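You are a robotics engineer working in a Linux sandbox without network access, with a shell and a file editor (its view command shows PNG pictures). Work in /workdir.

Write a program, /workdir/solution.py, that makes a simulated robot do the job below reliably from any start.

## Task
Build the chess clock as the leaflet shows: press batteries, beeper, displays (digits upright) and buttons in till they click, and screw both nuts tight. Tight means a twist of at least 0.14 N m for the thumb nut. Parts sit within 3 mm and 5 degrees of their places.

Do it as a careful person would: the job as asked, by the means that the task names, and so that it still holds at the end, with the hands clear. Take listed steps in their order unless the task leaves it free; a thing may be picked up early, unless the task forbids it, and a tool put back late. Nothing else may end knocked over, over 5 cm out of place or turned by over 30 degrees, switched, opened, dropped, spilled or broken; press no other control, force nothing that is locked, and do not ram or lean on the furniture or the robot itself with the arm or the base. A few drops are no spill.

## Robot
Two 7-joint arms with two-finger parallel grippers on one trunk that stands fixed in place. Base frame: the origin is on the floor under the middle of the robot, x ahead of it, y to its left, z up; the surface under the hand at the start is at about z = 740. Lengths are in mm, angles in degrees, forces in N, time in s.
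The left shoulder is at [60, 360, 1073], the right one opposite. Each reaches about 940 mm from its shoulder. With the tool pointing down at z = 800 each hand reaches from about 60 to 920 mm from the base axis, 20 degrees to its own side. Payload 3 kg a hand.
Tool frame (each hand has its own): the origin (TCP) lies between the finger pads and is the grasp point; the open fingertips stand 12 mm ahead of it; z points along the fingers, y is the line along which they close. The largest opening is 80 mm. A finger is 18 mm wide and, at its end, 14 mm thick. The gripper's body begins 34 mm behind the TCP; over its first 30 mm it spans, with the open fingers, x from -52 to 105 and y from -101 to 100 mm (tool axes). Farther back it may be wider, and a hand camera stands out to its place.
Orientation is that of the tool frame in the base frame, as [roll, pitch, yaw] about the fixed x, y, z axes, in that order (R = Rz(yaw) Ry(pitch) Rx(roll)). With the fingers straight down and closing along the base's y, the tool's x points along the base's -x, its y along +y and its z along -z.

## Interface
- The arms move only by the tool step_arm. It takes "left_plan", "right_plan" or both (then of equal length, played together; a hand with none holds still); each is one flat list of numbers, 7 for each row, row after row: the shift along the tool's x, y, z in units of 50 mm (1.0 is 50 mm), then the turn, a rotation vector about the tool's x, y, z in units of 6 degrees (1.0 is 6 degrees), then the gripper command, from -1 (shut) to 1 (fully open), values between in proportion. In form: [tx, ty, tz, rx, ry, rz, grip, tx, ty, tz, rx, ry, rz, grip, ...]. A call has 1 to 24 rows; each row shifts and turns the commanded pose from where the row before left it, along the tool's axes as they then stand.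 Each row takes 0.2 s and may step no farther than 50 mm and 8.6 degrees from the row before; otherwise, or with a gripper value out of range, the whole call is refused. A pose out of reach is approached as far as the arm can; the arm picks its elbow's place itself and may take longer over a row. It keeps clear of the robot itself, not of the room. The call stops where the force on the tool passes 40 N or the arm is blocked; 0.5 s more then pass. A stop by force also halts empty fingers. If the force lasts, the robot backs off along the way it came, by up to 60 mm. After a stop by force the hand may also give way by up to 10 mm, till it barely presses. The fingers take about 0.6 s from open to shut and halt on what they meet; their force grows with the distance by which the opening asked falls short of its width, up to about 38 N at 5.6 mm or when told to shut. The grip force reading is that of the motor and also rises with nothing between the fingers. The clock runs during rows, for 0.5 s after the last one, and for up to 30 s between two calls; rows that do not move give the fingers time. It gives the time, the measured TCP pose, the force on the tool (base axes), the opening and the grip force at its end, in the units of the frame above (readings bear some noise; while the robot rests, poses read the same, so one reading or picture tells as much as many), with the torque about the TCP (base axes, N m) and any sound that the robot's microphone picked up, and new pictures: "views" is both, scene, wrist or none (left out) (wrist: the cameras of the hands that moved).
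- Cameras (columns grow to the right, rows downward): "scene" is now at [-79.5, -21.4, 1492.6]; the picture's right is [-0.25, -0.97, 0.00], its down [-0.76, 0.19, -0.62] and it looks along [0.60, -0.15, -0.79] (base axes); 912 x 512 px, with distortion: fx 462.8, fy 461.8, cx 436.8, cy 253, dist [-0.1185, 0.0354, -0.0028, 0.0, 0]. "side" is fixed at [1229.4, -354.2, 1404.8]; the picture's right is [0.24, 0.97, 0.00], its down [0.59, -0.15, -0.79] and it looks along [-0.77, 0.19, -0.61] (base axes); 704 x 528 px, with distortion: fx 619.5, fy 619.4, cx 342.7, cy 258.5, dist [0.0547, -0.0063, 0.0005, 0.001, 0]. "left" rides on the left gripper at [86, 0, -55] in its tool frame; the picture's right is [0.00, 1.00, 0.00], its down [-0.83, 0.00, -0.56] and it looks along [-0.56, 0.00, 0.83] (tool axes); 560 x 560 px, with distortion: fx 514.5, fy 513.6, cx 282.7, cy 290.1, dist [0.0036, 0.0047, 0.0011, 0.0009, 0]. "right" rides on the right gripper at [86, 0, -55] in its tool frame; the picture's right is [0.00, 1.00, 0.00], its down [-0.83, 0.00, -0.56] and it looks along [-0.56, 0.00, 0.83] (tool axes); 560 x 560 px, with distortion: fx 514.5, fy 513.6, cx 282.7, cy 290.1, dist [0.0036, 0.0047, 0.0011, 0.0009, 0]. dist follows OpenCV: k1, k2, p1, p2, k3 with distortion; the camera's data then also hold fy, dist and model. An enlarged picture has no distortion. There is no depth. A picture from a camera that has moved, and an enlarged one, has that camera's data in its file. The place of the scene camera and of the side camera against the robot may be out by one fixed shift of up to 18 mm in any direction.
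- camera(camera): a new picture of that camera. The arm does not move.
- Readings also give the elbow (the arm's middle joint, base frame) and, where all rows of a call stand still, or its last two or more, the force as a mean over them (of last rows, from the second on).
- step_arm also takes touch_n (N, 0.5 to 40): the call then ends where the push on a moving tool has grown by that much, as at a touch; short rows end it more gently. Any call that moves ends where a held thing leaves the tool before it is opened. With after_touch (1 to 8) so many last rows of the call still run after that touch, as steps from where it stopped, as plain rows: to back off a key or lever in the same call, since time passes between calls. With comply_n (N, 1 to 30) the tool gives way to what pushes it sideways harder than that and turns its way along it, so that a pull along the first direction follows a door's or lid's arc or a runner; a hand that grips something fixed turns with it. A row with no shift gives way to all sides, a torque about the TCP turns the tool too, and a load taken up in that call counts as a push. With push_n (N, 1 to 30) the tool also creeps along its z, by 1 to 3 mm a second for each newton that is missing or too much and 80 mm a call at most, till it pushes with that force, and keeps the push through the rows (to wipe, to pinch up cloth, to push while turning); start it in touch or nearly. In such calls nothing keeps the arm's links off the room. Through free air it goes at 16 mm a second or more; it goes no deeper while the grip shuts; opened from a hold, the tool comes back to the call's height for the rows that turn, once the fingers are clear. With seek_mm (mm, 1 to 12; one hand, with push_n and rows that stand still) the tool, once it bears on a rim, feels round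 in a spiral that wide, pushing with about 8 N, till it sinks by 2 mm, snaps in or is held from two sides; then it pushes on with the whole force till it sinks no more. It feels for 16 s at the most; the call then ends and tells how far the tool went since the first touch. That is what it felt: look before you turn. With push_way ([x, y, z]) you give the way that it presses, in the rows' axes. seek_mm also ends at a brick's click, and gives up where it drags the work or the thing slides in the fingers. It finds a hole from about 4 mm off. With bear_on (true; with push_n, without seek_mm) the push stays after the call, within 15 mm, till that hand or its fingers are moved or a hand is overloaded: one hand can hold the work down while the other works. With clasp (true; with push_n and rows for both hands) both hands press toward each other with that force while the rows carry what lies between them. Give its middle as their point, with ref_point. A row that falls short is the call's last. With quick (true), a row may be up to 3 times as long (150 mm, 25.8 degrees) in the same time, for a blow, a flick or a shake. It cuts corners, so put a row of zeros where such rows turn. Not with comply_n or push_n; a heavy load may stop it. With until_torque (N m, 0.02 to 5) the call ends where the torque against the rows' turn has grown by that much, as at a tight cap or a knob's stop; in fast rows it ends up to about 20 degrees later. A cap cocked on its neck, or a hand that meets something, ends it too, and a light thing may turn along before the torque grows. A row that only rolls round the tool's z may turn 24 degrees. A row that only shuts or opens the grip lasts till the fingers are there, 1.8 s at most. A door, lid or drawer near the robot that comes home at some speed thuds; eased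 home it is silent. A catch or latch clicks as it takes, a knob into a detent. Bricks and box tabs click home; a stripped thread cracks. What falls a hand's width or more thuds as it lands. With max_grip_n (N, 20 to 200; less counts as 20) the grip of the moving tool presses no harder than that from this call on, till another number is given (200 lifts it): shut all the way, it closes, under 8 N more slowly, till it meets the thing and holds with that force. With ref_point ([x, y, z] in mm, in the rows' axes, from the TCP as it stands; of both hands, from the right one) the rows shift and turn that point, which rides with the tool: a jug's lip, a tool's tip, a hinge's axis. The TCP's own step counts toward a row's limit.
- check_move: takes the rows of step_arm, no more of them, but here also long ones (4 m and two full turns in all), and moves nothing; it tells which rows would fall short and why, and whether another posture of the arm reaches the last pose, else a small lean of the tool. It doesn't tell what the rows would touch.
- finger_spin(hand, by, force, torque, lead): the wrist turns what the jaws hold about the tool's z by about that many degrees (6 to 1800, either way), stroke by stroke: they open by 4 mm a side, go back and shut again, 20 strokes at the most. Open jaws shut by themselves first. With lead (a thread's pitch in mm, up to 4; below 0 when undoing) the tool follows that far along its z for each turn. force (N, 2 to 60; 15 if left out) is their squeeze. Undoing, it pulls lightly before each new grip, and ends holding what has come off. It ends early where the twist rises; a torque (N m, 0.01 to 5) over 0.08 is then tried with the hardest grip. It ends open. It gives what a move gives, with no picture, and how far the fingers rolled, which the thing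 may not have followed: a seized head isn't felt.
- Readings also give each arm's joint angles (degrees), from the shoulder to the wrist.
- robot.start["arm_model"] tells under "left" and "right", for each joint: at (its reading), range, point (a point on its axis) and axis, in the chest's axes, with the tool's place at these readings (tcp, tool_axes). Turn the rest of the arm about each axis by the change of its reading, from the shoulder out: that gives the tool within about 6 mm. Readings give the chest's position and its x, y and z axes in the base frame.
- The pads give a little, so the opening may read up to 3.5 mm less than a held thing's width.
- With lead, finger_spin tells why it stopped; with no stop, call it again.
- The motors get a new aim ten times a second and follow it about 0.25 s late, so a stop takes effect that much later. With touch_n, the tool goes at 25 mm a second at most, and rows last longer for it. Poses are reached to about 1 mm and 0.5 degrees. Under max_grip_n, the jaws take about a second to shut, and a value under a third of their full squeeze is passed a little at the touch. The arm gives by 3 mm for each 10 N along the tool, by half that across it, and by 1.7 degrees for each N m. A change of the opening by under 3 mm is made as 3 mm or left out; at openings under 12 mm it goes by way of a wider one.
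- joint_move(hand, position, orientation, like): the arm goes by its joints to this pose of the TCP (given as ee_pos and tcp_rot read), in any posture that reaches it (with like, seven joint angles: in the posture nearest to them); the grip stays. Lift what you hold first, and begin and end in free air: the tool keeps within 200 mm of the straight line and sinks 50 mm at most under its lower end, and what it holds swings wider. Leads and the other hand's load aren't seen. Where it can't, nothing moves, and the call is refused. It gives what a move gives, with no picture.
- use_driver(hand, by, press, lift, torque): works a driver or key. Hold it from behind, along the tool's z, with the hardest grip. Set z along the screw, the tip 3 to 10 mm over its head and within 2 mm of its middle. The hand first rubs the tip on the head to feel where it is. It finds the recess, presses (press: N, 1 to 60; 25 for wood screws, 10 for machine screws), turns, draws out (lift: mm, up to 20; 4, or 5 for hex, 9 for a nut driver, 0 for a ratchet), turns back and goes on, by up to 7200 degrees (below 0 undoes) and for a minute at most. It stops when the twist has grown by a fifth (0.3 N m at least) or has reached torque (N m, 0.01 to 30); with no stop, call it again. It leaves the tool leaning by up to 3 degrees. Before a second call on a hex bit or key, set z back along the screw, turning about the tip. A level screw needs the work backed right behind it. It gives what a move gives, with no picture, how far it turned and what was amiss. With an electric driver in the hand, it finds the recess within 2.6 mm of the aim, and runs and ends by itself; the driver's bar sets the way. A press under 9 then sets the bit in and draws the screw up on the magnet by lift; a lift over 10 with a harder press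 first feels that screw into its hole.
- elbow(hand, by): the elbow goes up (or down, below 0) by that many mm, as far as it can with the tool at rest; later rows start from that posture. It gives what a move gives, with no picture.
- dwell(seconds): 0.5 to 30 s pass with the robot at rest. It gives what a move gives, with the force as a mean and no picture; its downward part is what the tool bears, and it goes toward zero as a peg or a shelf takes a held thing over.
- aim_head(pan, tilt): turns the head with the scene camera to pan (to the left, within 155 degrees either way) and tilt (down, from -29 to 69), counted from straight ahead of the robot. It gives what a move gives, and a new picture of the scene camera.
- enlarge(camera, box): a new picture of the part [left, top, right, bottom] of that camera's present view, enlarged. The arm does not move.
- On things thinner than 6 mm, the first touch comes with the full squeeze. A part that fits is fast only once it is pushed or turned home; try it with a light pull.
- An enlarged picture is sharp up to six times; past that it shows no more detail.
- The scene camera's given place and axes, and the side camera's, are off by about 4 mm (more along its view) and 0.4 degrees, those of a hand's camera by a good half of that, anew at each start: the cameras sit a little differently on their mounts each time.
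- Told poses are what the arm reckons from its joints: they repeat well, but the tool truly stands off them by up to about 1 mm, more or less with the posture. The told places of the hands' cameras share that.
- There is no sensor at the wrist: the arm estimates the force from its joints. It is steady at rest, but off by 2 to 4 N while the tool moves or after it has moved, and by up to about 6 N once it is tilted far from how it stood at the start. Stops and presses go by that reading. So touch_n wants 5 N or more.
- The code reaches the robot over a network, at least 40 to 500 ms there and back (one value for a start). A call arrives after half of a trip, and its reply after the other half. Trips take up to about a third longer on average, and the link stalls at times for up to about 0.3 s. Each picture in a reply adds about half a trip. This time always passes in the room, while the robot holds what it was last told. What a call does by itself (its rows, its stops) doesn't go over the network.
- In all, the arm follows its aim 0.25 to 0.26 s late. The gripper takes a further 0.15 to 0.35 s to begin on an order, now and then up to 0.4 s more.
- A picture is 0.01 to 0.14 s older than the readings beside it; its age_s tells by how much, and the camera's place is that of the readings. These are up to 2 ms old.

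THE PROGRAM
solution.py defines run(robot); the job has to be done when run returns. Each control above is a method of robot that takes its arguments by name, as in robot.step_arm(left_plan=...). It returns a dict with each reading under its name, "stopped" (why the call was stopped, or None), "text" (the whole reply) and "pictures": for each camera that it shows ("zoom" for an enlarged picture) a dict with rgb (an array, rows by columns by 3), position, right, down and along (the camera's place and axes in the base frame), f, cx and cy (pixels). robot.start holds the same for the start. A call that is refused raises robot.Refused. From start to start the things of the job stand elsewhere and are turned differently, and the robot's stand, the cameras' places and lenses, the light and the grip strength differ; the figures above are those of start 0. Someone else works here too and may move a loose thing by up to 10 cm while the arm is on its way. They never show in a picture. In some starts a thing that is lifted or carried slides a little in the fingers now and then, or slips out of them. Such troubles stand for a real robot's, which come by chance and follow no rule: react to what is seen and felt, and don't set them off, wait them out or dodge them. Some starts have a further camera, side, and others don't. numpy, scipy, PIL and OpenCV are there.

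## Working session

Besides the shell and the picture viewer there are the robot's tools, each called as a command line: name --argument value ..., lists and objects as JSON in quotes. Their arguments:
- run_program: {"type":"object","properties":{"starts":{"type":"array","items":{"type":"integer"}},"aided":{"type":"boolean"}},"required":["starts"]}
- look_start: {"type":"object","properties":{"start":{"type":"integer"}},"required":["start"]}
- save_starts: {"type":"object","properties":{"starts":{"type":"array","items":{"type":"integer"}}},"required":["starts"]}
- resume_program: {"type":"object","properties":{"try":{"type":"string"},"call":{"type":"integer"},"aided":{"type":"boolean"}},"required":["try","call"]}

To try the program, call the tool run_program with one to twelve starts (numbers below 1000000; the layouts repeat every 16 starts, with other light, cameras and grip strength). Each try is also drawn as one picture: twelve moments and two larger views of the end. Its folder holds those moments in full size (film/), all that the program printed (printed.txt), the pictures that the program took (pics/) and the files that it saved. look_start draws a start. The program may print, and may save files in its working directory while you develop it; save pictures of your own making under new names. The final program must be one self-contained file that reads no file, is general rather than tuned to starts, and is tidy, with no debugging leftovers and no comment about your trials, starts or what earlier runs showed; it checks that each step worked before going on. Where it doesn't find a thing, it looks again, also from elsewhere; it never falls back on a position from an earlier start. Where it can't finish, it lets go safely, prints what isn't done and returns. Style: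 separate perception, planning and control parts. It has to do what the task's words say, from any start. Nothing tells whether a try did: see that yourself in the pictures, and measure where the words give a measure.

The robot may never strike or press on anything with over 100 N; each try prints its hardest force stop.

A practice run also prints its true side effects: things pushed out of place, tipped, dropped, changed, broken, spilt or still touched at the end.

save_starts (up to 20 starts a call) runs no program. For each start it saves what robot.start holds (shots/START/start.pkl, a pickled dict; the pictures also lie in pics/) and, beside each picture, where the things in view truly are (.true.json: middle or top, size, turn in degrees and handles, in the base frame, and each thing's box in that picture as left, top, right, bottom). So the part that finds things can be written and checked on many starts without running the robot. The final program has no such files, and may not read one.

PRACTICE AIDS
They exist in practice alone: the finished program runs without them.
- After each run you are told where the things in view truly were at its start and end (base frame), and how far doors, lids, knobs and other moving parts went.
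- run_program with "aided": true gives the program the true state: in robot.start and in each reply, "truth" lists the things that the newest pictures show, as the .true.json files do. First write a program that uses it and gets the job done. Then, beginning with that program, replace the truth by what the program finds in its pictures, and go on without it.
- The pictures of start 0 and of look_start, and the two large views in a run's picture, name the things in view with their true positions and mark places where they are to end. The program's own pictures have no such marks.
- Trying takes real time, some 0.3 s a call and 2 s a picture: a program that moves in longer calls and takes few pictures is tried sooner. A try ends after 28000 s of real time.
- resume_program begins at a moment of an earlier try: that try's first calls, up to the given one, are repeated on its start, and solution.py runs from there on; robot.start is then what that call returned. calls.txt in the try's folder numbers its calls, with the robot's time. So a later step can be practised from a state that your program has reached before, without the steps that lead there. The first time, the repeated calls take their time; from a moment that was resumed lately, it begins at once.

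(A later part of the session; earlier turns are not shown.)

View /workdir/runs/048_start108/film.png

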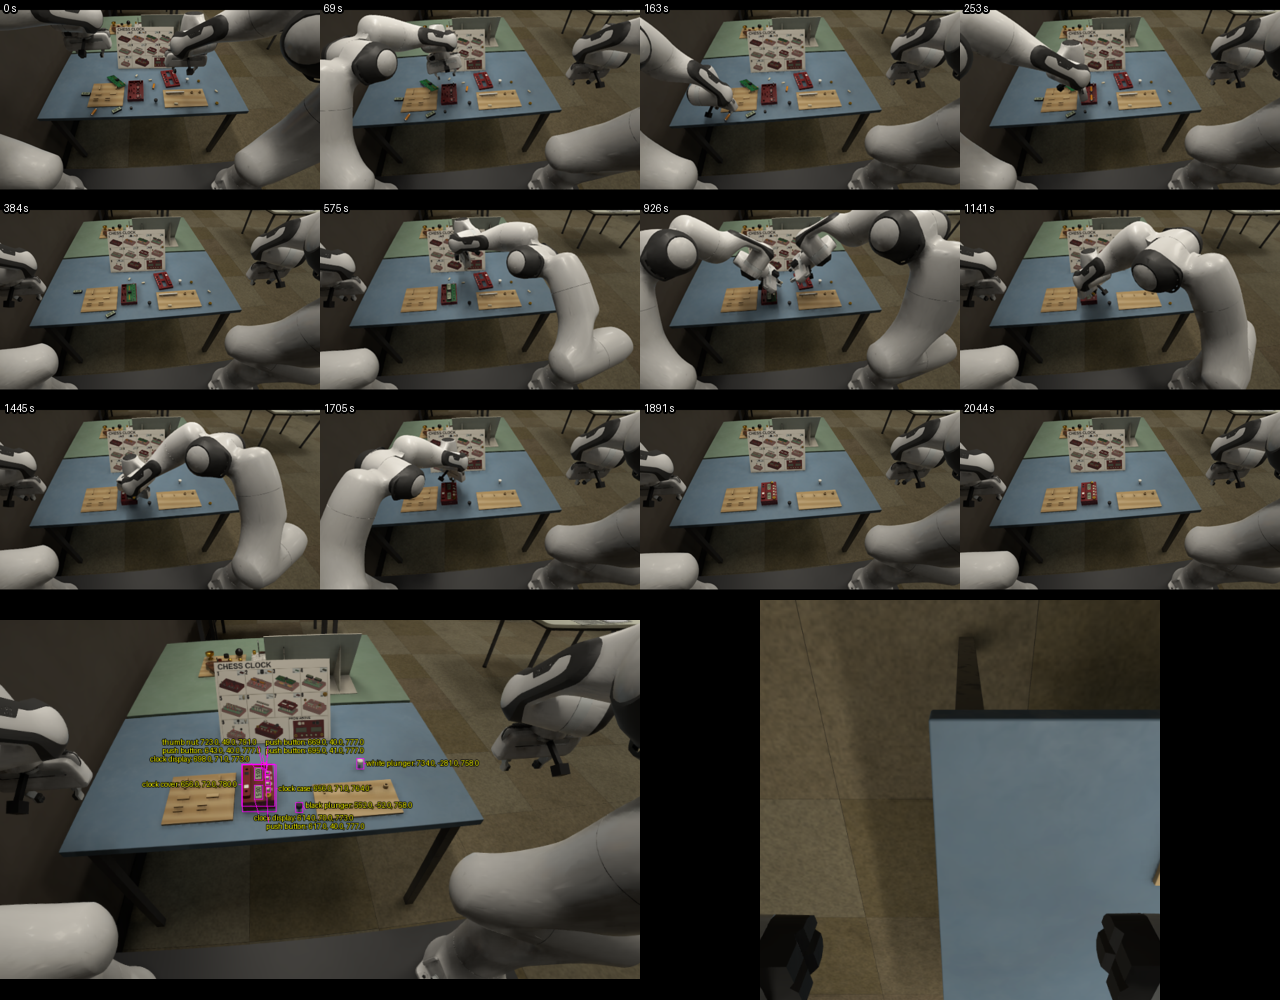

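```bash
cd /workdir; ls runs/048_start108 runs/048_start108/film; ls runs/048_start108/pics | tail -5; wc runs/048_start108/calls.txt; grep -n -i -E "left the tool|shut on nothing" runs/048_start108/calls.txt | cut -c1-250; sed -n 1,3p runs/048_start108/calls.txt | cut -c1-400; cat dev/debug.py
```

```text
runs/048_start108:
calls.txt
film
film.png
pics
printed.txt
solution.py

runs/048_start108/film:
00_0s.png
01_69s.png
02_163s.png
03_253s.png
04_384s.png
05_575s.png
06_926s.png
07_1141s.png
08_1445s.png
09_1705s.png
10_1891s.png
11_2044s.png
995_zoom.png
996_zoom.json
996_zoom.png
997_zoom.json
997_zoom.png
 1052  4208 22108 runs/048_start108/calls.txt
1 3.4 s step_arm
2 5.3 s step_arm
3 8.4 s step_arm

# ---- dev layer
import pickle, base64, os, time, traceback
DBG={'n':0,'calls':0}
Pose.__repr__=lambda self:f'at {np.round(self.p, 1)}, turned {self.yaw:.1f}, tilted {self.tilt:.1f}'
def note(*a): print(f"[{DBG['calls']}]",*a,flush=True)
def overlay(views,shape,pose,tag):
    ims=[]
    for view in views:
        im=np.clip(view.rgb[...,::-1]*(170/max(np.percentile(view.rgb,97),60)),0,255).astype('u1').copy()
        for u in Edges(view,shape,pose).pixels: cv2.circle(im,(int(u[0]*16),int(u[1]*16)),14,(255,255,0),-1,cv2.LINE_AA,4)
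        ims.append(im)
    DBG['n']+=1; cv2.imwrite(f"o{DBG['calls']:04d}_{tag.replace(' ','_')}.jpg",np.hstack(ims))
def dump(tag,**k):
    for key,v in k.items():
        if key=='views': k[key]=[dict(rgb=w.rgb,focal=w.focal,centre=w.centre,camera=(w.camera.p,w.camera.R),told=(w.told.p,w.told.R),cast=w.palette.cast,screens=[(shape_name(s),P.p,P.R) for s,P in w.screens]) for w in v]
        elif isinstance(v,Pose): k[key]=(v.p,v.R)
    pickle.dump(k,open(f"d{DBG['calls']:04d}_{tag.replace(' ','_')}.pkl",'wb'))
def shape_name(s):
    for k in [CASE,*PARTS,*TRAYS]:
        if k.shape is s: return k.name
    return round(2*s.boxes[0,:,1].mean().__abs__()-14) if len(s.boxes)==6 else 'clock'
RAW={}
def wrap_method(cls,name):
    def deco(f):
        old=RAW[name]=getattr(cls,name); setattr(cls,name,lambda self,*a,**k:f(old,self,*a,**k))
    return deco
def r1(v): return np.round(np.asarray(v,float),1).tolist()
def logcall(name,k,r):
    if DBG.get('replay'): return
    if isinstance(r,dict): r={**r,'pictures':{c:{**p,'rgb':cv2.imencode('.png',p['rgb'])[1] if DBG.get('full') else None} for c,p in (r.get('pictures') or {}).items()}}
    with open('log.pkl','ab') as f: pickle.dump((DBG['calls'],name,k,r),f)
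@wrap_method(Link,'__init__')
def _(old,self,robot):
    old(self,robot); logcall('start',{},robot.start)
    if 'STATE' in globals():
        pic=dict(rgb=np.random.randint(90,110,(560,560,3)).astype('u1'),f=514.,cx=280.,cy=280.,position=[0,0,0],right=[1,0,0],down=[0,1,0],along=[0,0,1])
        self.readings['pictures']={'left':pic,'right':pic}
@wrap_method(Link,'call')
def _(old,self,name,**k):
    try: r=old(self,name,**k)
    except Setback as e: DBG['calls']+=1; logcall(name,k,str(e)); raise
    DBG['calls']+=1; logcall(name,k,r)
    if r.get('heard') or (r['stopped'] and "row's line" not in r['stopped']): note('   !',name,r.get('heard',''),(r['stopped'] or '')[:110])
    if name=='finger_spin': note(r[k['hand']+'_ee_pos'],'   ',[l[:150] for l in r['text'].split('\n') if not l.startswith(('left','right','chest','head p','time_s','heard'))])
    return r
@wrap_method(Inspector,'calibrate_hand')
def _(old,self,arm):
    old(self,arm); note('calib',arm.name,r1(arm.correction.offset_from(Pose())),self.world.clock.pose)
@wrap_method(World,'measured')
def _(old,self,views,thing):
    P=old(self,views,thing); overlay(views,thing.kind.shape,P,'m_'+thing.kind.name); dump('m',views=views,kind=thing.kind.name,pose=P,before=thing.pose)
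    note(' measured',thing.kind.name,r1(P(thing.kind.middle)),'tilt%.1f'%P.tilt,'d',r1(P(thing.kind.middle)-thing.centre),'sup',[round(edge_support([v],thing.kind.shape,P),2) for v in views]); return P
@wrap_method(World,'tracked')
def _(old,self,views):
    P=old(self,views); k=self.clock.kind; overlay(views,k.shape,P,'t'); note(' clock',r1(P.offset_from(self.clock.pose)[[0,1,2,5]]),'sup',[round(edge_support([v],k.shape,P),2) for v in views]); return P
_held=held_pose
def held_pose(view,shape,believed):
    P,slid=_held(view,shape,believed); n=shape_name(shape); overlay([view],shape,P,'h_'+n); dump('h',views=[view],kind=n,pose=P,before=believed)
    note(' held',n,r1(P.offset_from(believed)),'sup%.2f'%edge_support([view],shape,P),'SLID' if slid else ''); return P,slid
@wrap_method(Inspector,'confirm')
def _(old,self,views,kind,pose,failure):
    DBG['last']=(views,kind,pose); DBG['sup']=edge_support(views,kind.shape,pose)
    if DBG['sup']<self.LEAST_SUPPORT: overlay(views,kind.shape,pose,'FAIL'); dump('fail',views=views,kind=kind.name,pose=pose)
    return old(self,views,kind,pose,failure)
@wrap_method(Inspector,'look_closely')
def _(old,self,arm,thing):
    b=thing.pose; old(self,arm,thing); note(' close',r1(thing.pose.offset_from(b)),'sup%.2f'%DBG['sup']); overlay(DBG['last'][0],thing.kind.shape,thing.pose,'c')
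@wrap_method(Inspector,'look_across')
def _(old,self,taker,giver):
    P=old(self,taker,giver); note(' across',r1(P.offset_from(giver.pose@giver.load.pose)),'sup%.2f'%DBG['sup']); overlay(DBG['last'][0],giver.load.kind.shape,P,'x'); return P
_best_refined=best_refined
def best_refined(views,shape,guesses,spread):
    P=_best_refined(views,shape,guesses,spread); DBG['br']=(views,P); return P
@wrap_method(World,'sits')
def _(old,self,views,slot):
    ok=old(self,views,slot); V,P=DBG['br']; note(' seat',slot.name,r1(P.offset_from(self.clock.pose@self.seated[slot])),'sup%.2f'%edge_support(V,slot.kind.shape,P),'' if ok else 'BAD')
    if not ok: overlay(V,slot.kind.shape,P,'BADSEAT')
    return ok
@wrap_method(World,'survey')
def _(old,self,wide,close):
    old(self,wide,close); miss=[(k.name,self.unseen(k)) for k in [LEAFLET,*TRAYS,*PARTS] if self.unseen(k)]; note(' survey unseen',miss)
    im=np.clip(close.rgb[...,::-1]*(190/max(np.percentile(close.rgb,97),60)),0,255).astype('u1').copy()
    for t in self.things:
        for u in Edges(close,t.kind.shape,t.pose).pixels: cv2.circle(im,(int(u[0]*16),int(u[1]*16)),14,(255,255,0),-1,cv2.LINE_AA,4)
    cv2.imwrite(f"o{DBG['calls']:04d}_survey.jpg",im); dump('survey',views=[wide,close],seated=[(s.name,P.p,P.R) for s,P in self.seated.items()])
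@wrap_method(World,'discover')
def _(old,self,view):
    n=len(self.things); old(self,view)
    for t in self.things[n:]: note(' discovered',t.kind.name,r1(t.centre),round(t.pose.tilt))
@wrap_method(Inspector,'resight')
def _(old,self,view,thing,reach):
    try: old(self,view,thing,reach)
    except Setback: overlay([view],thing.kind.shape,thing.pose,'LOST'); dump('lost',views=[view],kind=thing.kind.name,pose=thing.pose); raise
@wrap_method(Inspector,'search')
def _(old,self,kind):
    if not self.world.of_kind(kind): note(' SEARCH',kind.name)
    old(self,kind)
@wrap_method(Handler,'set_down')
def _(old,self,arm,poses):
    DBG['ref']=None; t=arm.load.thing; old(self,arm,poses); note(' DOWN',t.kind.name,arm.name,t.pose)
@wrap_method(Handler,'hand_over')
def _(old,self,arm):
    note(' handover'); return old(self,arm)
@wrap_method(Handler,'grip')
def _(old,self,arm,thing,grasp,tool):
    old(self,arm,thing,grasp,tool); note(' grip',arm.name,thing.kind.name,arm.width,'at',r1(arm.load.pose.p),'err',r1((tool.inverse()@arm.pose).offset_from(Pose())))
@wrap_method(Arm,'swing')
def _(old,self,pose,joints):
    note(' swing',r1(self.joints),r1(joints)); old(self,pose,joints)
def save_state(job,tag):
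    W=job.world; pk=lambda P:(P.p,P.R)
    S=dict(calls=DBG['calls'],outline=W.outline,things=[('clock' if t is W.clock else t.kind.name,pk(t.pose),t.doubt) for t in W.things],seated=[(s.name,pk(P)) for s,P in W.seated.items()],head=pk(job.inspector.head_correction),
      arms=[dict(cor=pk(a.correction),cast=a.palette.cast,opening=a.opening,aim=pk(a.aim),drift=a.drift,lens=(a.lens.focal,a.lens.centre),kin=a.kinematics.__dict__|dict(efforts={},tool=pk(a.kinematics.tool)),load=a.load and (a.load.kind.name,pk(a.load.pose),a.load.width)) for a in job.crew.arms])
    pickle.dump(S,open(f"s{DBG['calls']:04d}_{tag.replace(' ','_')}.pkl",'wb'))
def load_state(job,S):
    W=job.world; K={k.name:k for k in [CASE,LEAFLET,*TRAYS,*PARTS]}; DBG['calls']=S['calls']; W.outline=S['outline']; job.inspector.head_correction=Pose(*S['head'])
    for n,P in S['seated']: W.seat(next(s for s in SLOTS if s.name==n),Pose(*P))
    for n,P,d in S['things']:
        t=W.clock if n=='clock' else Thing(K[n],None); t.pose,t.doubt=Pose(*P),d; W.things.append(t)
    for a,s in zip(job.crew.arms,S['arms']):
        a.calibrated=True; a.correction=Pose(*s['cor']); a.palette=Palette.__new__(Palette); a.palette.cast=s['cast']; a.opening=s['opening']; a.aim=Pose(*s['aim']); a.drift=s['drift']; a.lens.focal,a.lens.centre=s['lens']
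        a.kinematics.__dict__.update(s['kin']|dict(tool=Pose(*s['kin']['tool'])))
        if s['load']: a.load=Load(Thing(K[s['load'][0]],Pose()),Pose(*s['load'][1]),s['load'][2])
import sys as _sys, builtins as _b
def quiet(f):
    """All prints go to notes.txt; only the last lines are echoed."""
    def g(robot):
        if DBG.get('replay'): return f(robot)
        out=_sys.stdout; _sys.stdout=open('notes.txt','w')
        try: f(robot)
        except Exception: traceback.print_exc(file=_sys.stdout)
        finally: _sys.stdout.close(); _sys.stdout=out; print(''.join(l[:160]+'\n' for l in open('notes.txt').read().split('\n')[-2:-1]))
    return g
@wrap_method(Fitter,'lower')
def _(old,self,arm,slot,tool,frame):
    DBG['ref']=(tool,frame); save_state(DBG['job'],'above '+slot.name); note(' frame',r1(frame.offset_from(self.world.clock.pose))); old(self,arm,slot,tool,frame)
@wrap_method(Arm,'feel')
def _(old,self,shift,force,pace=2.0):
    t=old(self,shift,force,pace)
    if DBG.get('ref') and self.load: tool,frame=DBG['ref']; note('  feel',force,t,r1(frame.R.T@(self.pose.p-tool.p)),'F',r1(self.force),'w',self.width)
    return t
@wrap_method(Job,'__init__')
def _(old,self,robot):
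    old(self,robot); DBG['job']=self
    if 'STATE' in globals(): load_state(self,STATE)
@wrap_method(Job,'install')
def _(old,self,slot):
    note('==',slot.name); old(self,slot); DBG['ref']=None; save_state(self,slot.name)
@wrap_method(Handler,'look_from')
def _(old,self,pick,backs):
    DBG['ref']=None
    if backs[0]>100: note(' pick',pick.thing.kind.name,pick.arm.name,round(pick.cost),r1(pick.thing.centre))
    return old(self,pick,backs)
@wrap_method(Job,'steps')
def _(old,self):
    skip=[s.name for s in SLOTS[:FIRST]]
    for i,(name,action,needed) in enumerate(old(self)):
        if 'STATE' in globals() and (i<3 or any(s.name in name for s in self.world.seated)): continue
        if any(n in name for n in skip): continue
        def traced(action=action):
            try: action()
            except Setback: raise
            except Exception: traceback.print_exc(file=_sys.stdout); raise
        yield name,traced,needed
        if i==2: save_state(self,'begun')
        if name==globals().get('LAST'): return
@wrap_method(Setback,'__init__')
def _(old,self,*a):
    old(self,*a); note(' SB',str(a[0])[:150])
run=quiet(run)
```

```bash
cd /workdir; ls runs/048_start108/pics/*.png | sed 's/.*\///' | sort -n | awk -F_ '$1>840' | tr '\n' ' '; echo; sed -n 850,1052p runs/048_start108/calls.txt | awk '{printf "%s:%s ", $1, $4}'; cat dev/m.py
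```

```text
841_zoom.png 842_zoom.png 843_zoom.png 844_zoom.png 845_zoom.png 848_left.png 851_left.png 854_left.png 857_left.png 860_left.png 863_left.png 866_left.png 871_right.png 874_right.png 877_right.png 880_zoom.png 882_zoom.png 884_zoom.png 887_zoom.png 898_zoom.png 902_zoom.png 904_zoom.png 906_zoom.png 921_zoom.png 922_left.png 924_zoom.png 925_left.png 974_zoom.png 975_left.png 977_zoom.png 978_left.png 989_scene.png 990_zoom.png 991_zoom.png 992_zoom.png 993_zoom.png 994_zoom.png 995_zoom.png 996_zoom.png 997_zoom.png 1001_zoom.png 1003_left.png 1007_zoom.png 1009_left.png 1013_zoom.png 1015_left.png 1019_scene.png 1020_zoom.png 1021_zoom.png 1022_zoom.png 1023_zoom.png 1024_zoom.png 1025_zoom.png 1026_zoom.png 1027_zoom.png 1030_zoom.png 1034_scene.png 1035_zoom.png 1036_zoom.png 1037_zoom.png 1038_zoom.png 1039_zoom.png 1040_zoom.png 1041_zoom.png 1042_zoom.png 1045_left.png 1050_zoom.png 1054_scene.png 1055_zoom.png 1056_zoom.png 1057_zoom.png 1058_zoom.png 1059_zoom.png 1060_zoom.png 1061_zoom.png 1062_zoom.png 1066_zoom.png 1071_scene.png 1072_zoom.png 1073_zoom.png 1074_zoom.png 1075_zoom.png 1076_zoom.png 1077_zoom.png 1078_zoom.png 1079_zoom.png 1082_left.png 1087_zoom.png 1091_scene.png 1092_zoom.png 1093_zoom.png 1094_zoom.png 1095_zoom.png 1096_zoom.png 1097_zoom.png 1098_zoom.png 1099_zoom.png 1102_left.png 1107_zoom.png 
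850:step_arm 851:enlarge 852:step_arm 853:step_arm 854:step_arm 855:step_arm 856:step_arm 857:step_arm 858:step_arm 859:step_arm 860:step_arm 861:step_arm 862:joint_move 863:step_arm 864:step_arm 865:step_arm 866:enlarge 867:camera 868:step_arm 869:enlarge 870:camera 871:step_arm 872:step_arm 873:step_arm 874:step_arm 875:step_arm 876:step_arm 877:step_arm 878:step_arm 879:step_arm 880:step_arm 881:step_arm 882:step_arm 883:step_arm 884:step_arm 885:step_arm 886:step_arm 887:step_arm 888:step_arm 889:step_arm 890:step_arm 891:step_arm 892:step_arm 893:step_arm 894:step_arm 895:step_arm 896:step_arm 897:step_arm 898:step_arm 899:step_arm 900:step_arm 901:step_arm 902:step_arm 903:step_arm 904:step_arm 905:step_arm 906:step_arm 907:step_arm 908:step_arm 909:step_arm 910:step_arm 911:step_arm 912:step_arm 913:step_arm 914:step_arm 915:dwell 916:step_arm 917:step_arm 918:enlarge 919:camera 920:step_arm 921:enlarge 922:camera 923:step_arm 924:step_arm 925:step_arm 926:step_arm 927:finger_spin 928:step_arm 929:dwell 930:step_arm 931:step_arm 932:aim_head 933:enlarge 934:enlarge 935:enlarge 936:enlarge 937:enlarge 938:enlarge 939:enlarge 940:enlarge 941:step_arm 942:step_arm 943:step_arm 944:enlarge 945:step_arm 946:camera 947:step_arm 948:step_arm 949:step_arm 950:enlarge 951:step_arm 952:camera 953:step_arm 954:step_arm 955:step_arm 956:enlarge 957:step_arm 958:camera 959:dwell 960:step_arm 961:step_arm 962:aim_head 963:enlarge 964:enlarge 965:enlarge 966:enlarge 967:enlarge 968:enlarge 969:enlarge 970:enlarge 971:step_arm 972:step_arm 973:enlarge 974:dwell 975:step_arm 976:step_arm 977:aim_head 978:enlarge 979:enlarge 980:enlarge 981:enlarge 982:enlarge 983:enlarge 984:enlarge 985:enlarge 986:step_arm 987:step_arm 988:camera 989:step_arm 990:step_arm 991:step_arm 992:step_arm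 993:enlarge 994:dwell 995:step_arm 996:step_arm 997:aim_head 998:enlarge 999:enlarge 1000:enlarge 1001:enlarge 1002:enlarge 1003:enlarge 1004:enlarge 1005:enlarge 1006:step_arm 1007:step_arm 1008:step_arm 1009:enlarge 1010:dwell 1011:step_arm 1012:step_arm 1013:step_arm 1014:aim_head 1015:enlarge 1016:enlarge 1017:enlarge 1018:enlarge 1019:enlarge 1020:enlarge 1021:enlarge 1022:enlarge 1023:step_arm 1024:step_arm 1025:camera 1026:step_arm 1027:step_arm 1028:step_arm 1029:step_arm 1030:enlarge 1031:dwell 1032:step_arm 1033:step_arm 1034:aim_head 1035:enlarge 1036:enlarge 1037:enlarge 1038:enlarge 1039:enlarge 1040:enlarge 1041:enlarge 1042:enlarge 1043:step_arm 1044:step_arm 1045:camera 1046:step_arm 1047:step_arm 1048:step_arm 1049:step_arm 1050:enlarge 1051:step_arm 1052:step_arm import sys,cv2,glob,numpy as np
# m.py height width files... : flow montage into tmp/a.png
H,Wd=int(sys.argv[1]),int(sys.argv[2]); rows=[[]]
for f in sys.argv[3:]:
    i=cv2.imread(f); i=cv2.resize(i,(i.shape[1]*H//i.shape[0],H),interpolation=cv2.INTER_AREA); cv2.putText(i,f.split('/')[-1][:-4],(3,14),0,.5,(0,255,0),1)
    if sum(x.shape[1] for x in rows[-1])+i.shape[1]>Wd and rows[-1]: rows.append([])
    rows[-1].append(i)
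rows=[np.hstack(r) for r in rows]; w=max(r.shape[1] for r in rows)
cv2.imwrite('/workdir/tmp/a.png',np.vstack([np.pad(r,((0,0),(0,w-r.shape[1]),(0,0))) for r in rows]))
```

```bash
cd /workdir/runs/048_start108/pics; python ../../../dev/m.py 300 1500 880_zoom.png 887_zoom.png 898_zoom.png 902_zoom.png 904_zoom.png 906_zoom.png 921_zoom.png 922_left.png 924_zoom.png 925_left.png 974_zoom.png 975_left.png 977_zoom.png 978_left.png 1001_zoom.png 1003_left.png 1030_zoom.png 1045_left.png 1050_zoom.png 1107_zoom.png
```

```text
(no output)
```

View /workdir/tmp/a.png

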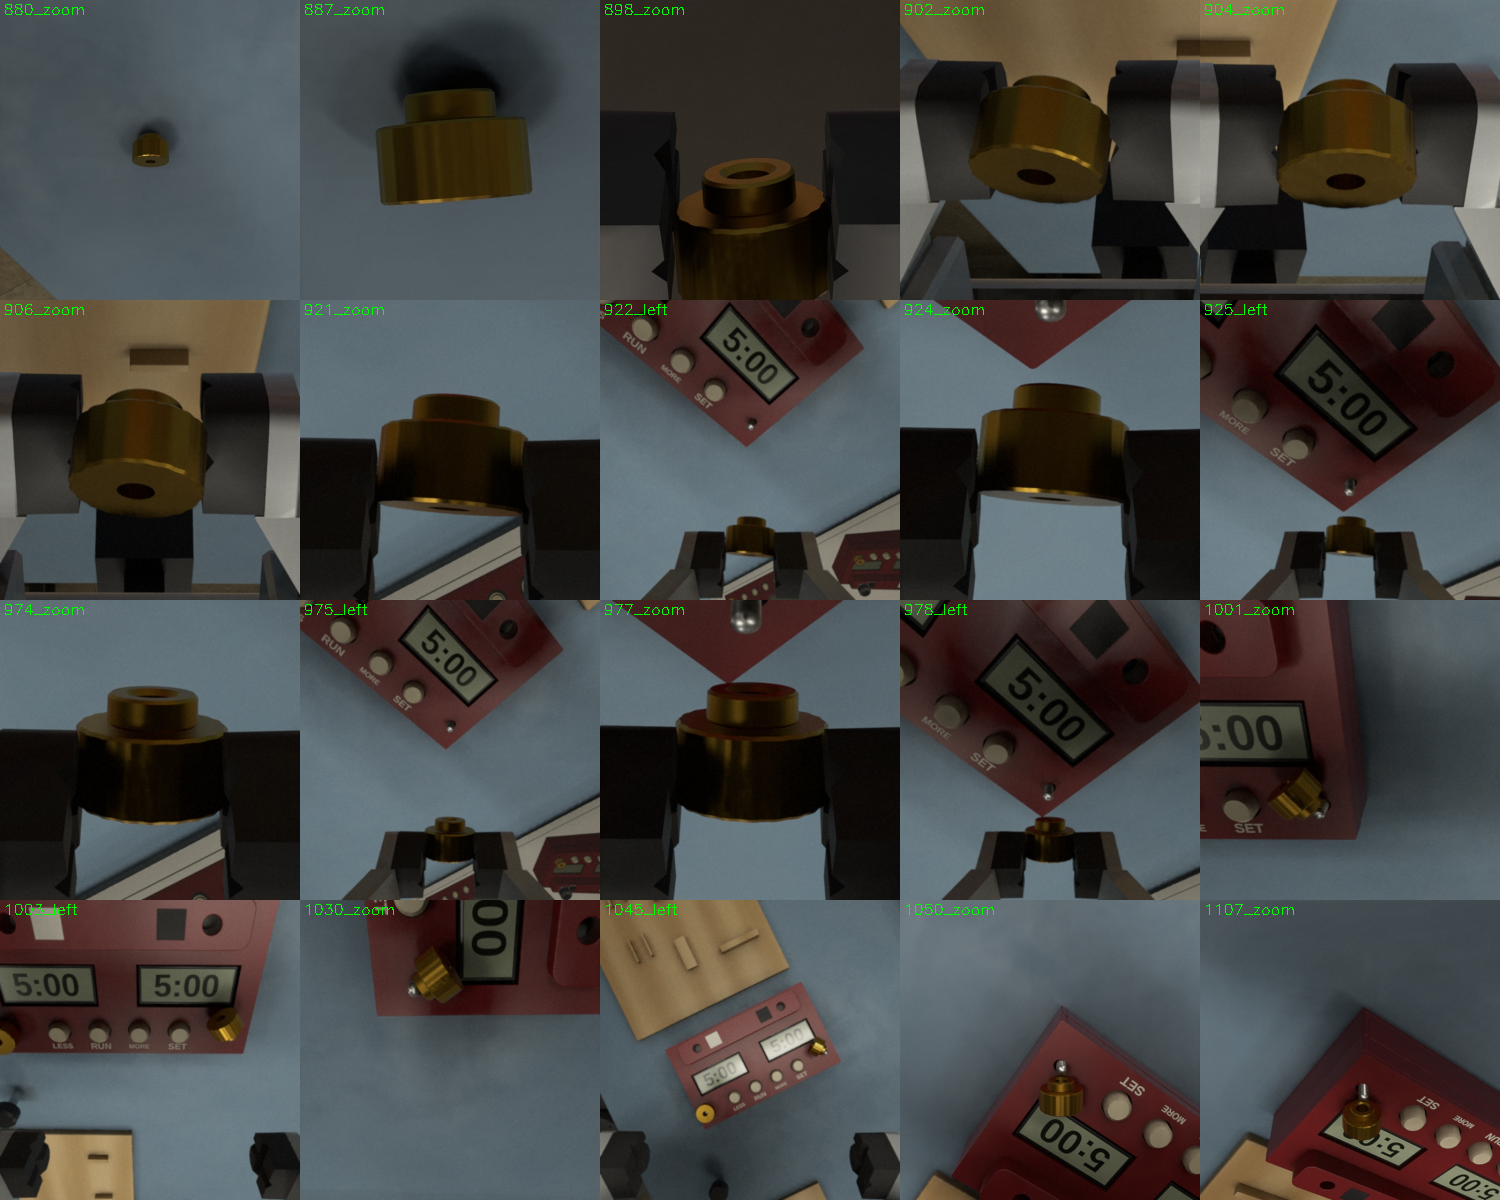

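```bash
cd /workdir/runs/048_start111/pics; ls *.png | sort -n | tr '\n' ' ' | sed 's/.png//g'; echo; awk '{printf "%s:%s:%s ", $1,int($2), substr($4,1,2)}' ../calls.txt | cut -c 400-2200
```

```text
000_left 000_right 000_scene 000_side 006_scene 007_zoom 008_zoom 009_zoom 010_zoom 011_zoom 012_zoom 013_zoom 014_zoom 015_zoom 016_zoom 017_zoom 018_zoom 022_left 025_left 029_left 033_left 037_left 041_left 048_right 051_right 055_right 060_right 064_right 067_right 073_zoom 076_zoom 078_zoom 081_zoom 094_scene 095_zoom 096_zoom 097_zoom 098_zoom 099_zoom 100_zoom 101_zoom 102_zoom 103_zoom 104_zoom 105_zoom 106_zoom 110_zoom 112_zoom 114_zoom 117_zoom 132_scene 133_zoom 134_zoom 135_zoom 136_zoom 137_zoom 138_zoom 139_zoom 140_zoom 141_zoom 142_zoom 143_zoom 144_zoom 148_zoom 150_zoom 152_zoom 156_scene 157_zoom 158_zoom 159_zoom 160_zoom 161_zoom 162_zoom 163_zoom 164_zoom 165_zoom 166_zoom 167_zoom 168_zoom 172_zoom 174_zoom 176_zoom 185_scene 186_zoom 187_zoom 188_zoom 189_zoom 190_zoom 191_zoom 192_zoom 193_zoom 194_zoom 195_zoom 196_zoom 197_zoom 201_zoom 203_zoom 205_zoom 214_scene 215_zoom 216_zoom 217_zoom 218_zoom 219_zoom 220_zoom 221_zoom 222_zoom 223_zoom 224_zoom 225_zoom 226_zoom 230_zoom 232_zoom 234_zoom 244_scene 245_zoom 246_zoom 247_zoom 248_zoom 249_zoom 250_zoom 251_zoom 252_zoom 253_zoom 254_zoom 255_zoom 256_zoom 260_zoom 262_zoom 264_zoom 273_scene 274_zoom 275_zoom 276_zoom 277_zoom 278_zoom 279_zoom 280_zoom 281_zoom 282_zoom 283_zoom 284_zoom 285_zoom 289_zoom 291_zoom 293_zoom 302_scene 303_zoom 304_zoom 305_zoom 306_zoom 307_zoom 308_zoom 309_zoom 310_zoom 311_zoom 312_zoom 313_zoom 314_zoom 318_zoom 320_zoom 322_zoom 326_scene 327_zoom 328_zoom 329_zoom 330_zoom 331_zoom 332_zoom 333_zoom 334_zoom 335_zoom 336_zoom 337_zoom 338_zoom 341_zoom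 344_zoom 346_zoom 
46:122:ca 47:127:st 48:128:st 49:129:st 50:129:ca 51:134:st 52:135:st 53:135:ca 54:139:st 55:140:st 56:140:ca 57:145:st 58:146:st 59:151:st 60:152:st 61:152:en 62:153:st 63:153:en 64:155:st 65:155:en 66:157:st 67:158:st 68:158:en 69:160:st 70:162:st 71:164:st 72:165:st 73:167:st 74:168:st 75:169:st 76:171:dw 77:176:st 78:177:st 79:178:ai 80:178:en 81:179:en 82:179:en 83:179:en 84:179:en 85:180:en 86:180:en 87:180:en 88:180:en 89:181:en 90:181:en 91:181:en 92:213:st 93:214:st 94:215:en 95:216:st 96:216:en 97:218:st 98:218:en 99:220:st 100:221:st 101:221:en 102:223:st 103:224:st 104:226:st 105:228:st 106:229:st 107:231:st 108:235:st 109:236:dw 110:241:st 111:242:st 112:245:jo 113:246:st 114:248:ai 115:248:en 116:248:en 117:248:en 118:249:en 119:249:en 120:249:en 121:250:en 122:250:en 123:250:en 124:250:en 125:251:en 126:251:en 127:287:st 128:288:st 129:288:en 130:290:st 131:290:en 132:291:st 133:291:en 134:294:dw 135:299:st 136:300:st 137:301:ai 138:301:en 139:301:en 140:302:en 141:302:en 142:302:en 143:303:en 144:303:en 145:303:en 146:303:en 147:304:en 148:304:en 149:304:en 150:333:st 151:334:st 152:334:en 153:335:st 154:336:en 155:337:st 156:337:en 157:341:st 158:342:st 159:345:st 160:346:st 161:348:dw 162:353:st 163:354:st 164:355:ai 165:356:en 166:356:en 167:356:en 168:356:en 169:357:en 170:357:en 171:357:en 172:357:en 173:358:en 174:358:en 175:358:en 176:358:en 177:390:st 178:391:st 179:391:en 180:393:st 181:393:en 182:394:st 183:394:en 184:399:st 185:400:st 186:403:st 187:404:st 188:406:dw 189:410:st 190:411:st 191:412:ai 192:412:en 193:412:en 194:413:en 195:413:en 196:413:en 197:413:en 198:414:en 199:414:en 200:414:en 201:415:en 202:415:en 203:415:en 204:447:st 205:448:st 206:448:en 207:449:st 208:449:en 209:451:st 210:451:en 211:455:st 212:456:st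 213:459:st 214:462
```

```bash
cd /workdir/runs/048_start111/pics; python ../../../dev/m.py 330 1400 073_zoom.png 110_zoom.png 148_zoom.png 150_zoom.png 172_zoom.png 201_zoom.png 230_zoom.png 260_zoom.png 289_zoom.png 318_zoom.png 341_zoom.png 344_zoom.png
```

```text
(no output)
```

View /workdir/tmp/a.png

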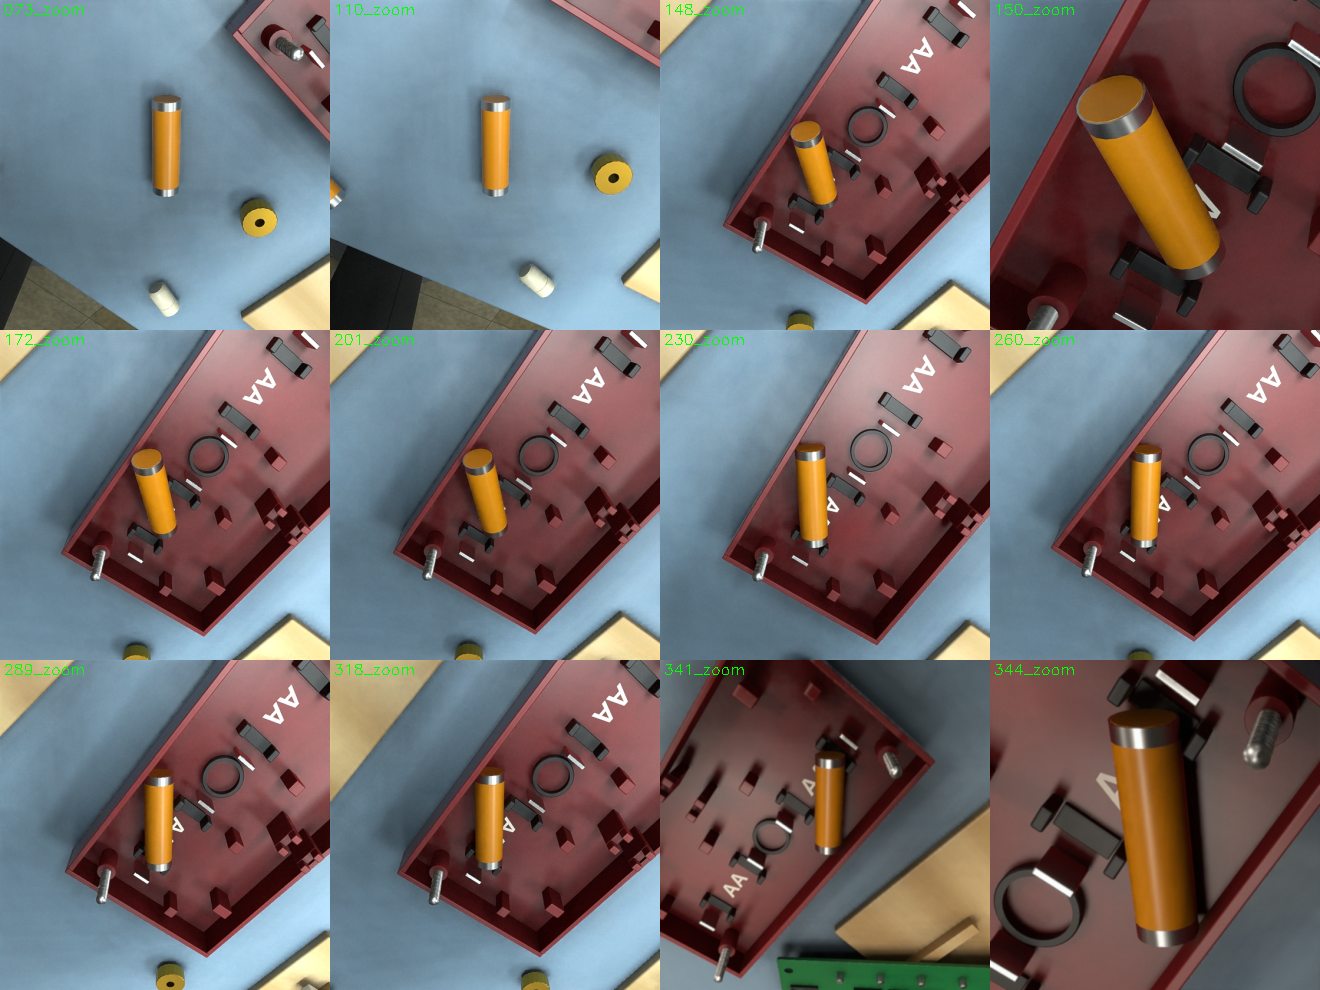

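```bash
cd /workdir; cat dev/drops.py | head -40; python dev/drops.py 2>&1 | tail -70 | cut -c1-170
```

```text
import sys,glob,re,pickle,numpy as np; sys.path.insert(0,'/workdir/dev')
from replay import records
out=[]
for run in sorted(glob.glob('/workdir/runs/0[34][0-9]_start*')):
    try: N=open(run+'/notes.txt').read().split('\n')
    except: continue
    idx=[i for i,l in enumerate(N) if ' SB ' in l and 'left the tool' in l]
    if not idx: continue
    L={n:(name,k,r) for n,name,k,r in records(run)}
    for i in idx:
        n=int(N[i][1:N[i].index(']')]); arm=re.search('the (left|right) arm',N[i])[1]
        g=[l for l in N[:i] if ' grip ' in l][-1]; kind=re.search(r'grip \w+ ([a-z ]+) \d',g)[1]
        p=np.array(L[n][2][arm+'_ee_pos'])
        T0=[t for m in range(n,0,-1) if m in L and isinstance(L[m][2],dict) and L[m][0]=='aim_head' for t in [L[m][2].get('truth')]][:1]
        T1=[t for m in range(n,n+30) if m in L and isinstance(L[m][2],dict) and L[m][0]=='aim_head' for t in [L[m][2].get('truth')]][:1]
        if not T1 or not T1[0] or not T0 or not T0[0]: continue
        key=kind.split()[-1] if 'plunger' not in kind else kind
        old=[np.array(t['centre']) for t in T0[0] if key in t['name']]; case=[np.array(t['centre']) for t in T1[0] if 'case' in t['name']]
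        new=[np.array(t['centre']) for t in T1[0] if key in t['name']]
        new=[c for c in new if all(np.linalg.norm(c-o)>8 for o in old) and (c[2]<765 or not case or np.linalg.norm((c-case[0])[:2])>60)] or new
        d=min((np.linalg.norm((c-p)[:2]) for c in new),default=-1)
        out.append((kind,round(p[2]-740),round(d),run[-12:]))
for k in sorted({o[0] for o in out}): print(k,sorted((h,d) for kk,h,d,_ in out if kk==k))
battery [(45, 1), (47, 3), (84, 12), (85, 95), (105, 32), (135, 9)]
beeper [(166, 186)]
black plunger [(135, 30), (141, 25), (148, 82), (150, 16)]
board [(116, 57)]
button [(47, 2), (61, 4), (84, 55), (106, 45), (108, 40), (110, 165), (122, 1062), (130, 115)]
cover [(100, 12), (100, 17), (108, 4), (114, 50), (117, 26)]
display [(60, 5), (94, 46), (100, 24), (102, 32), (130, 31)]
nut [(52, 3), (53, 373), (93, 287), (94, 122), (119, 26)]
white plunger [(69, 2), (105, 1)]
```

View /workdir/runs/048_start113/film.png

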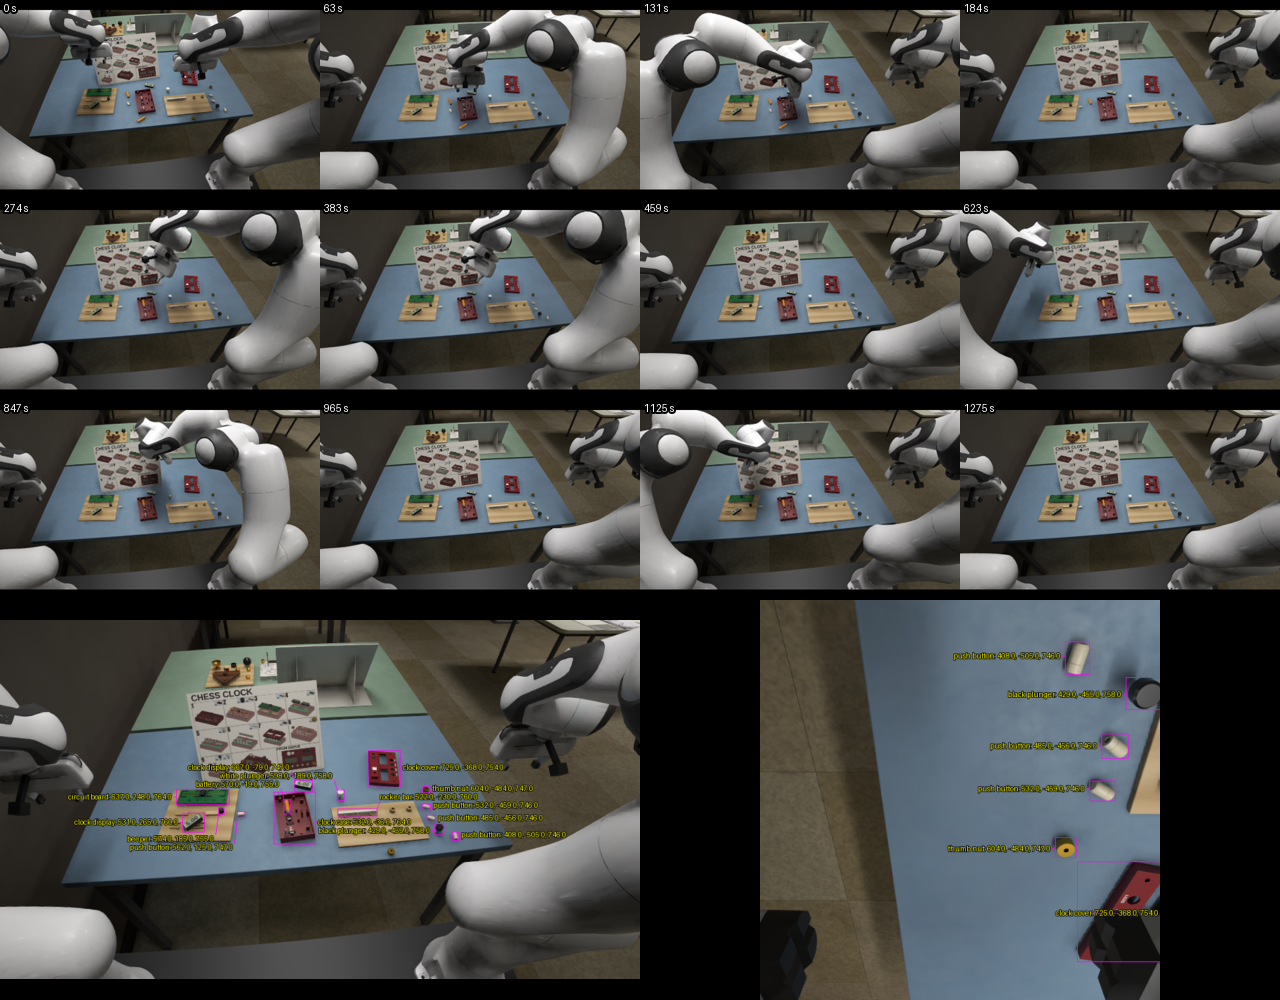

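```bash
cd /workdir; cat runs/048_start108/pics/1030_zoom.json; echo; cat dev/stage.py; ls dev tmp/*.py | tr '\n' ' '; cat tmp/first.py
```

```text
{"position": [685.6, 54.3, 962.3], "right": [-0.0008, 1.0, -0.0037], "down": [0.8292, 0.0027, 0.559], "along": [0.559, -0.0026, -0.8292], "f": 792.4, "cx": 278.9, "cy": 447.6, "age_s": 0.022}
"""stage(run, statefile): a Job with the world of a saved state (offline; for the planner)."""
import sys,glob,pickle,time; sys.path.insert(0,'/workdir/dev')
from dumps import *
from replay import Fake
def stage(run,state):
    run='/workdir/runs/'+run; f=glob.glob(f'{run}/s{state}*.pkl')[0]; S=pickle.load(open(f,'rb'))
    job=Job(Fake(run)); load_state(job,S); return job
tmp/an1.py tmp/an2.py tmp/an3.py tmp/c1.py tmp/e1.py tmp/e2.py tmp/e3.py tmp/e4.py tmp/final_v7.py tmp/first.py tmp/flip.py tmp/m1.py tmp/m2.py tmp/p1.py tmp/p2.py tmp/p3.py tmp/p4.py tmp/p5.py tmp/r.py tmp/state.py tmp/t.py tmp/t1.py tmp/t10.py tmp/t11.py tmp/t12.py tmp/t13.py tmp/t14.py tmp/t15.py tmp/t16.py tmp/t2.py tmp/t20.py tmp/t21.py tmp/t22.py tmp/t23.py tmp/t3.py tmp/t30.py tmp/t4.py tmp/t5.py tmp/t6.py tmp/t7.py tmp/t8.py tmp/t9.py tmp/t_pl.py tmp/truth.py  dev: base.py collect.py core.py cover.py data.py debug.py dims.py drops.py dumps.py ed.py exp1.py exp2.py exp3.py exp4.py exp5.py exp6.py exp7.py feel.py judge.py lg.py m.py maps.py measure.py mk.sh models0.py mont.py n.sh nuts.py pics.py rect.py replay.py res.sh show.py stage.py sum.sh surveys.py tail.sh tr.py unused.py FIRST=0
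```

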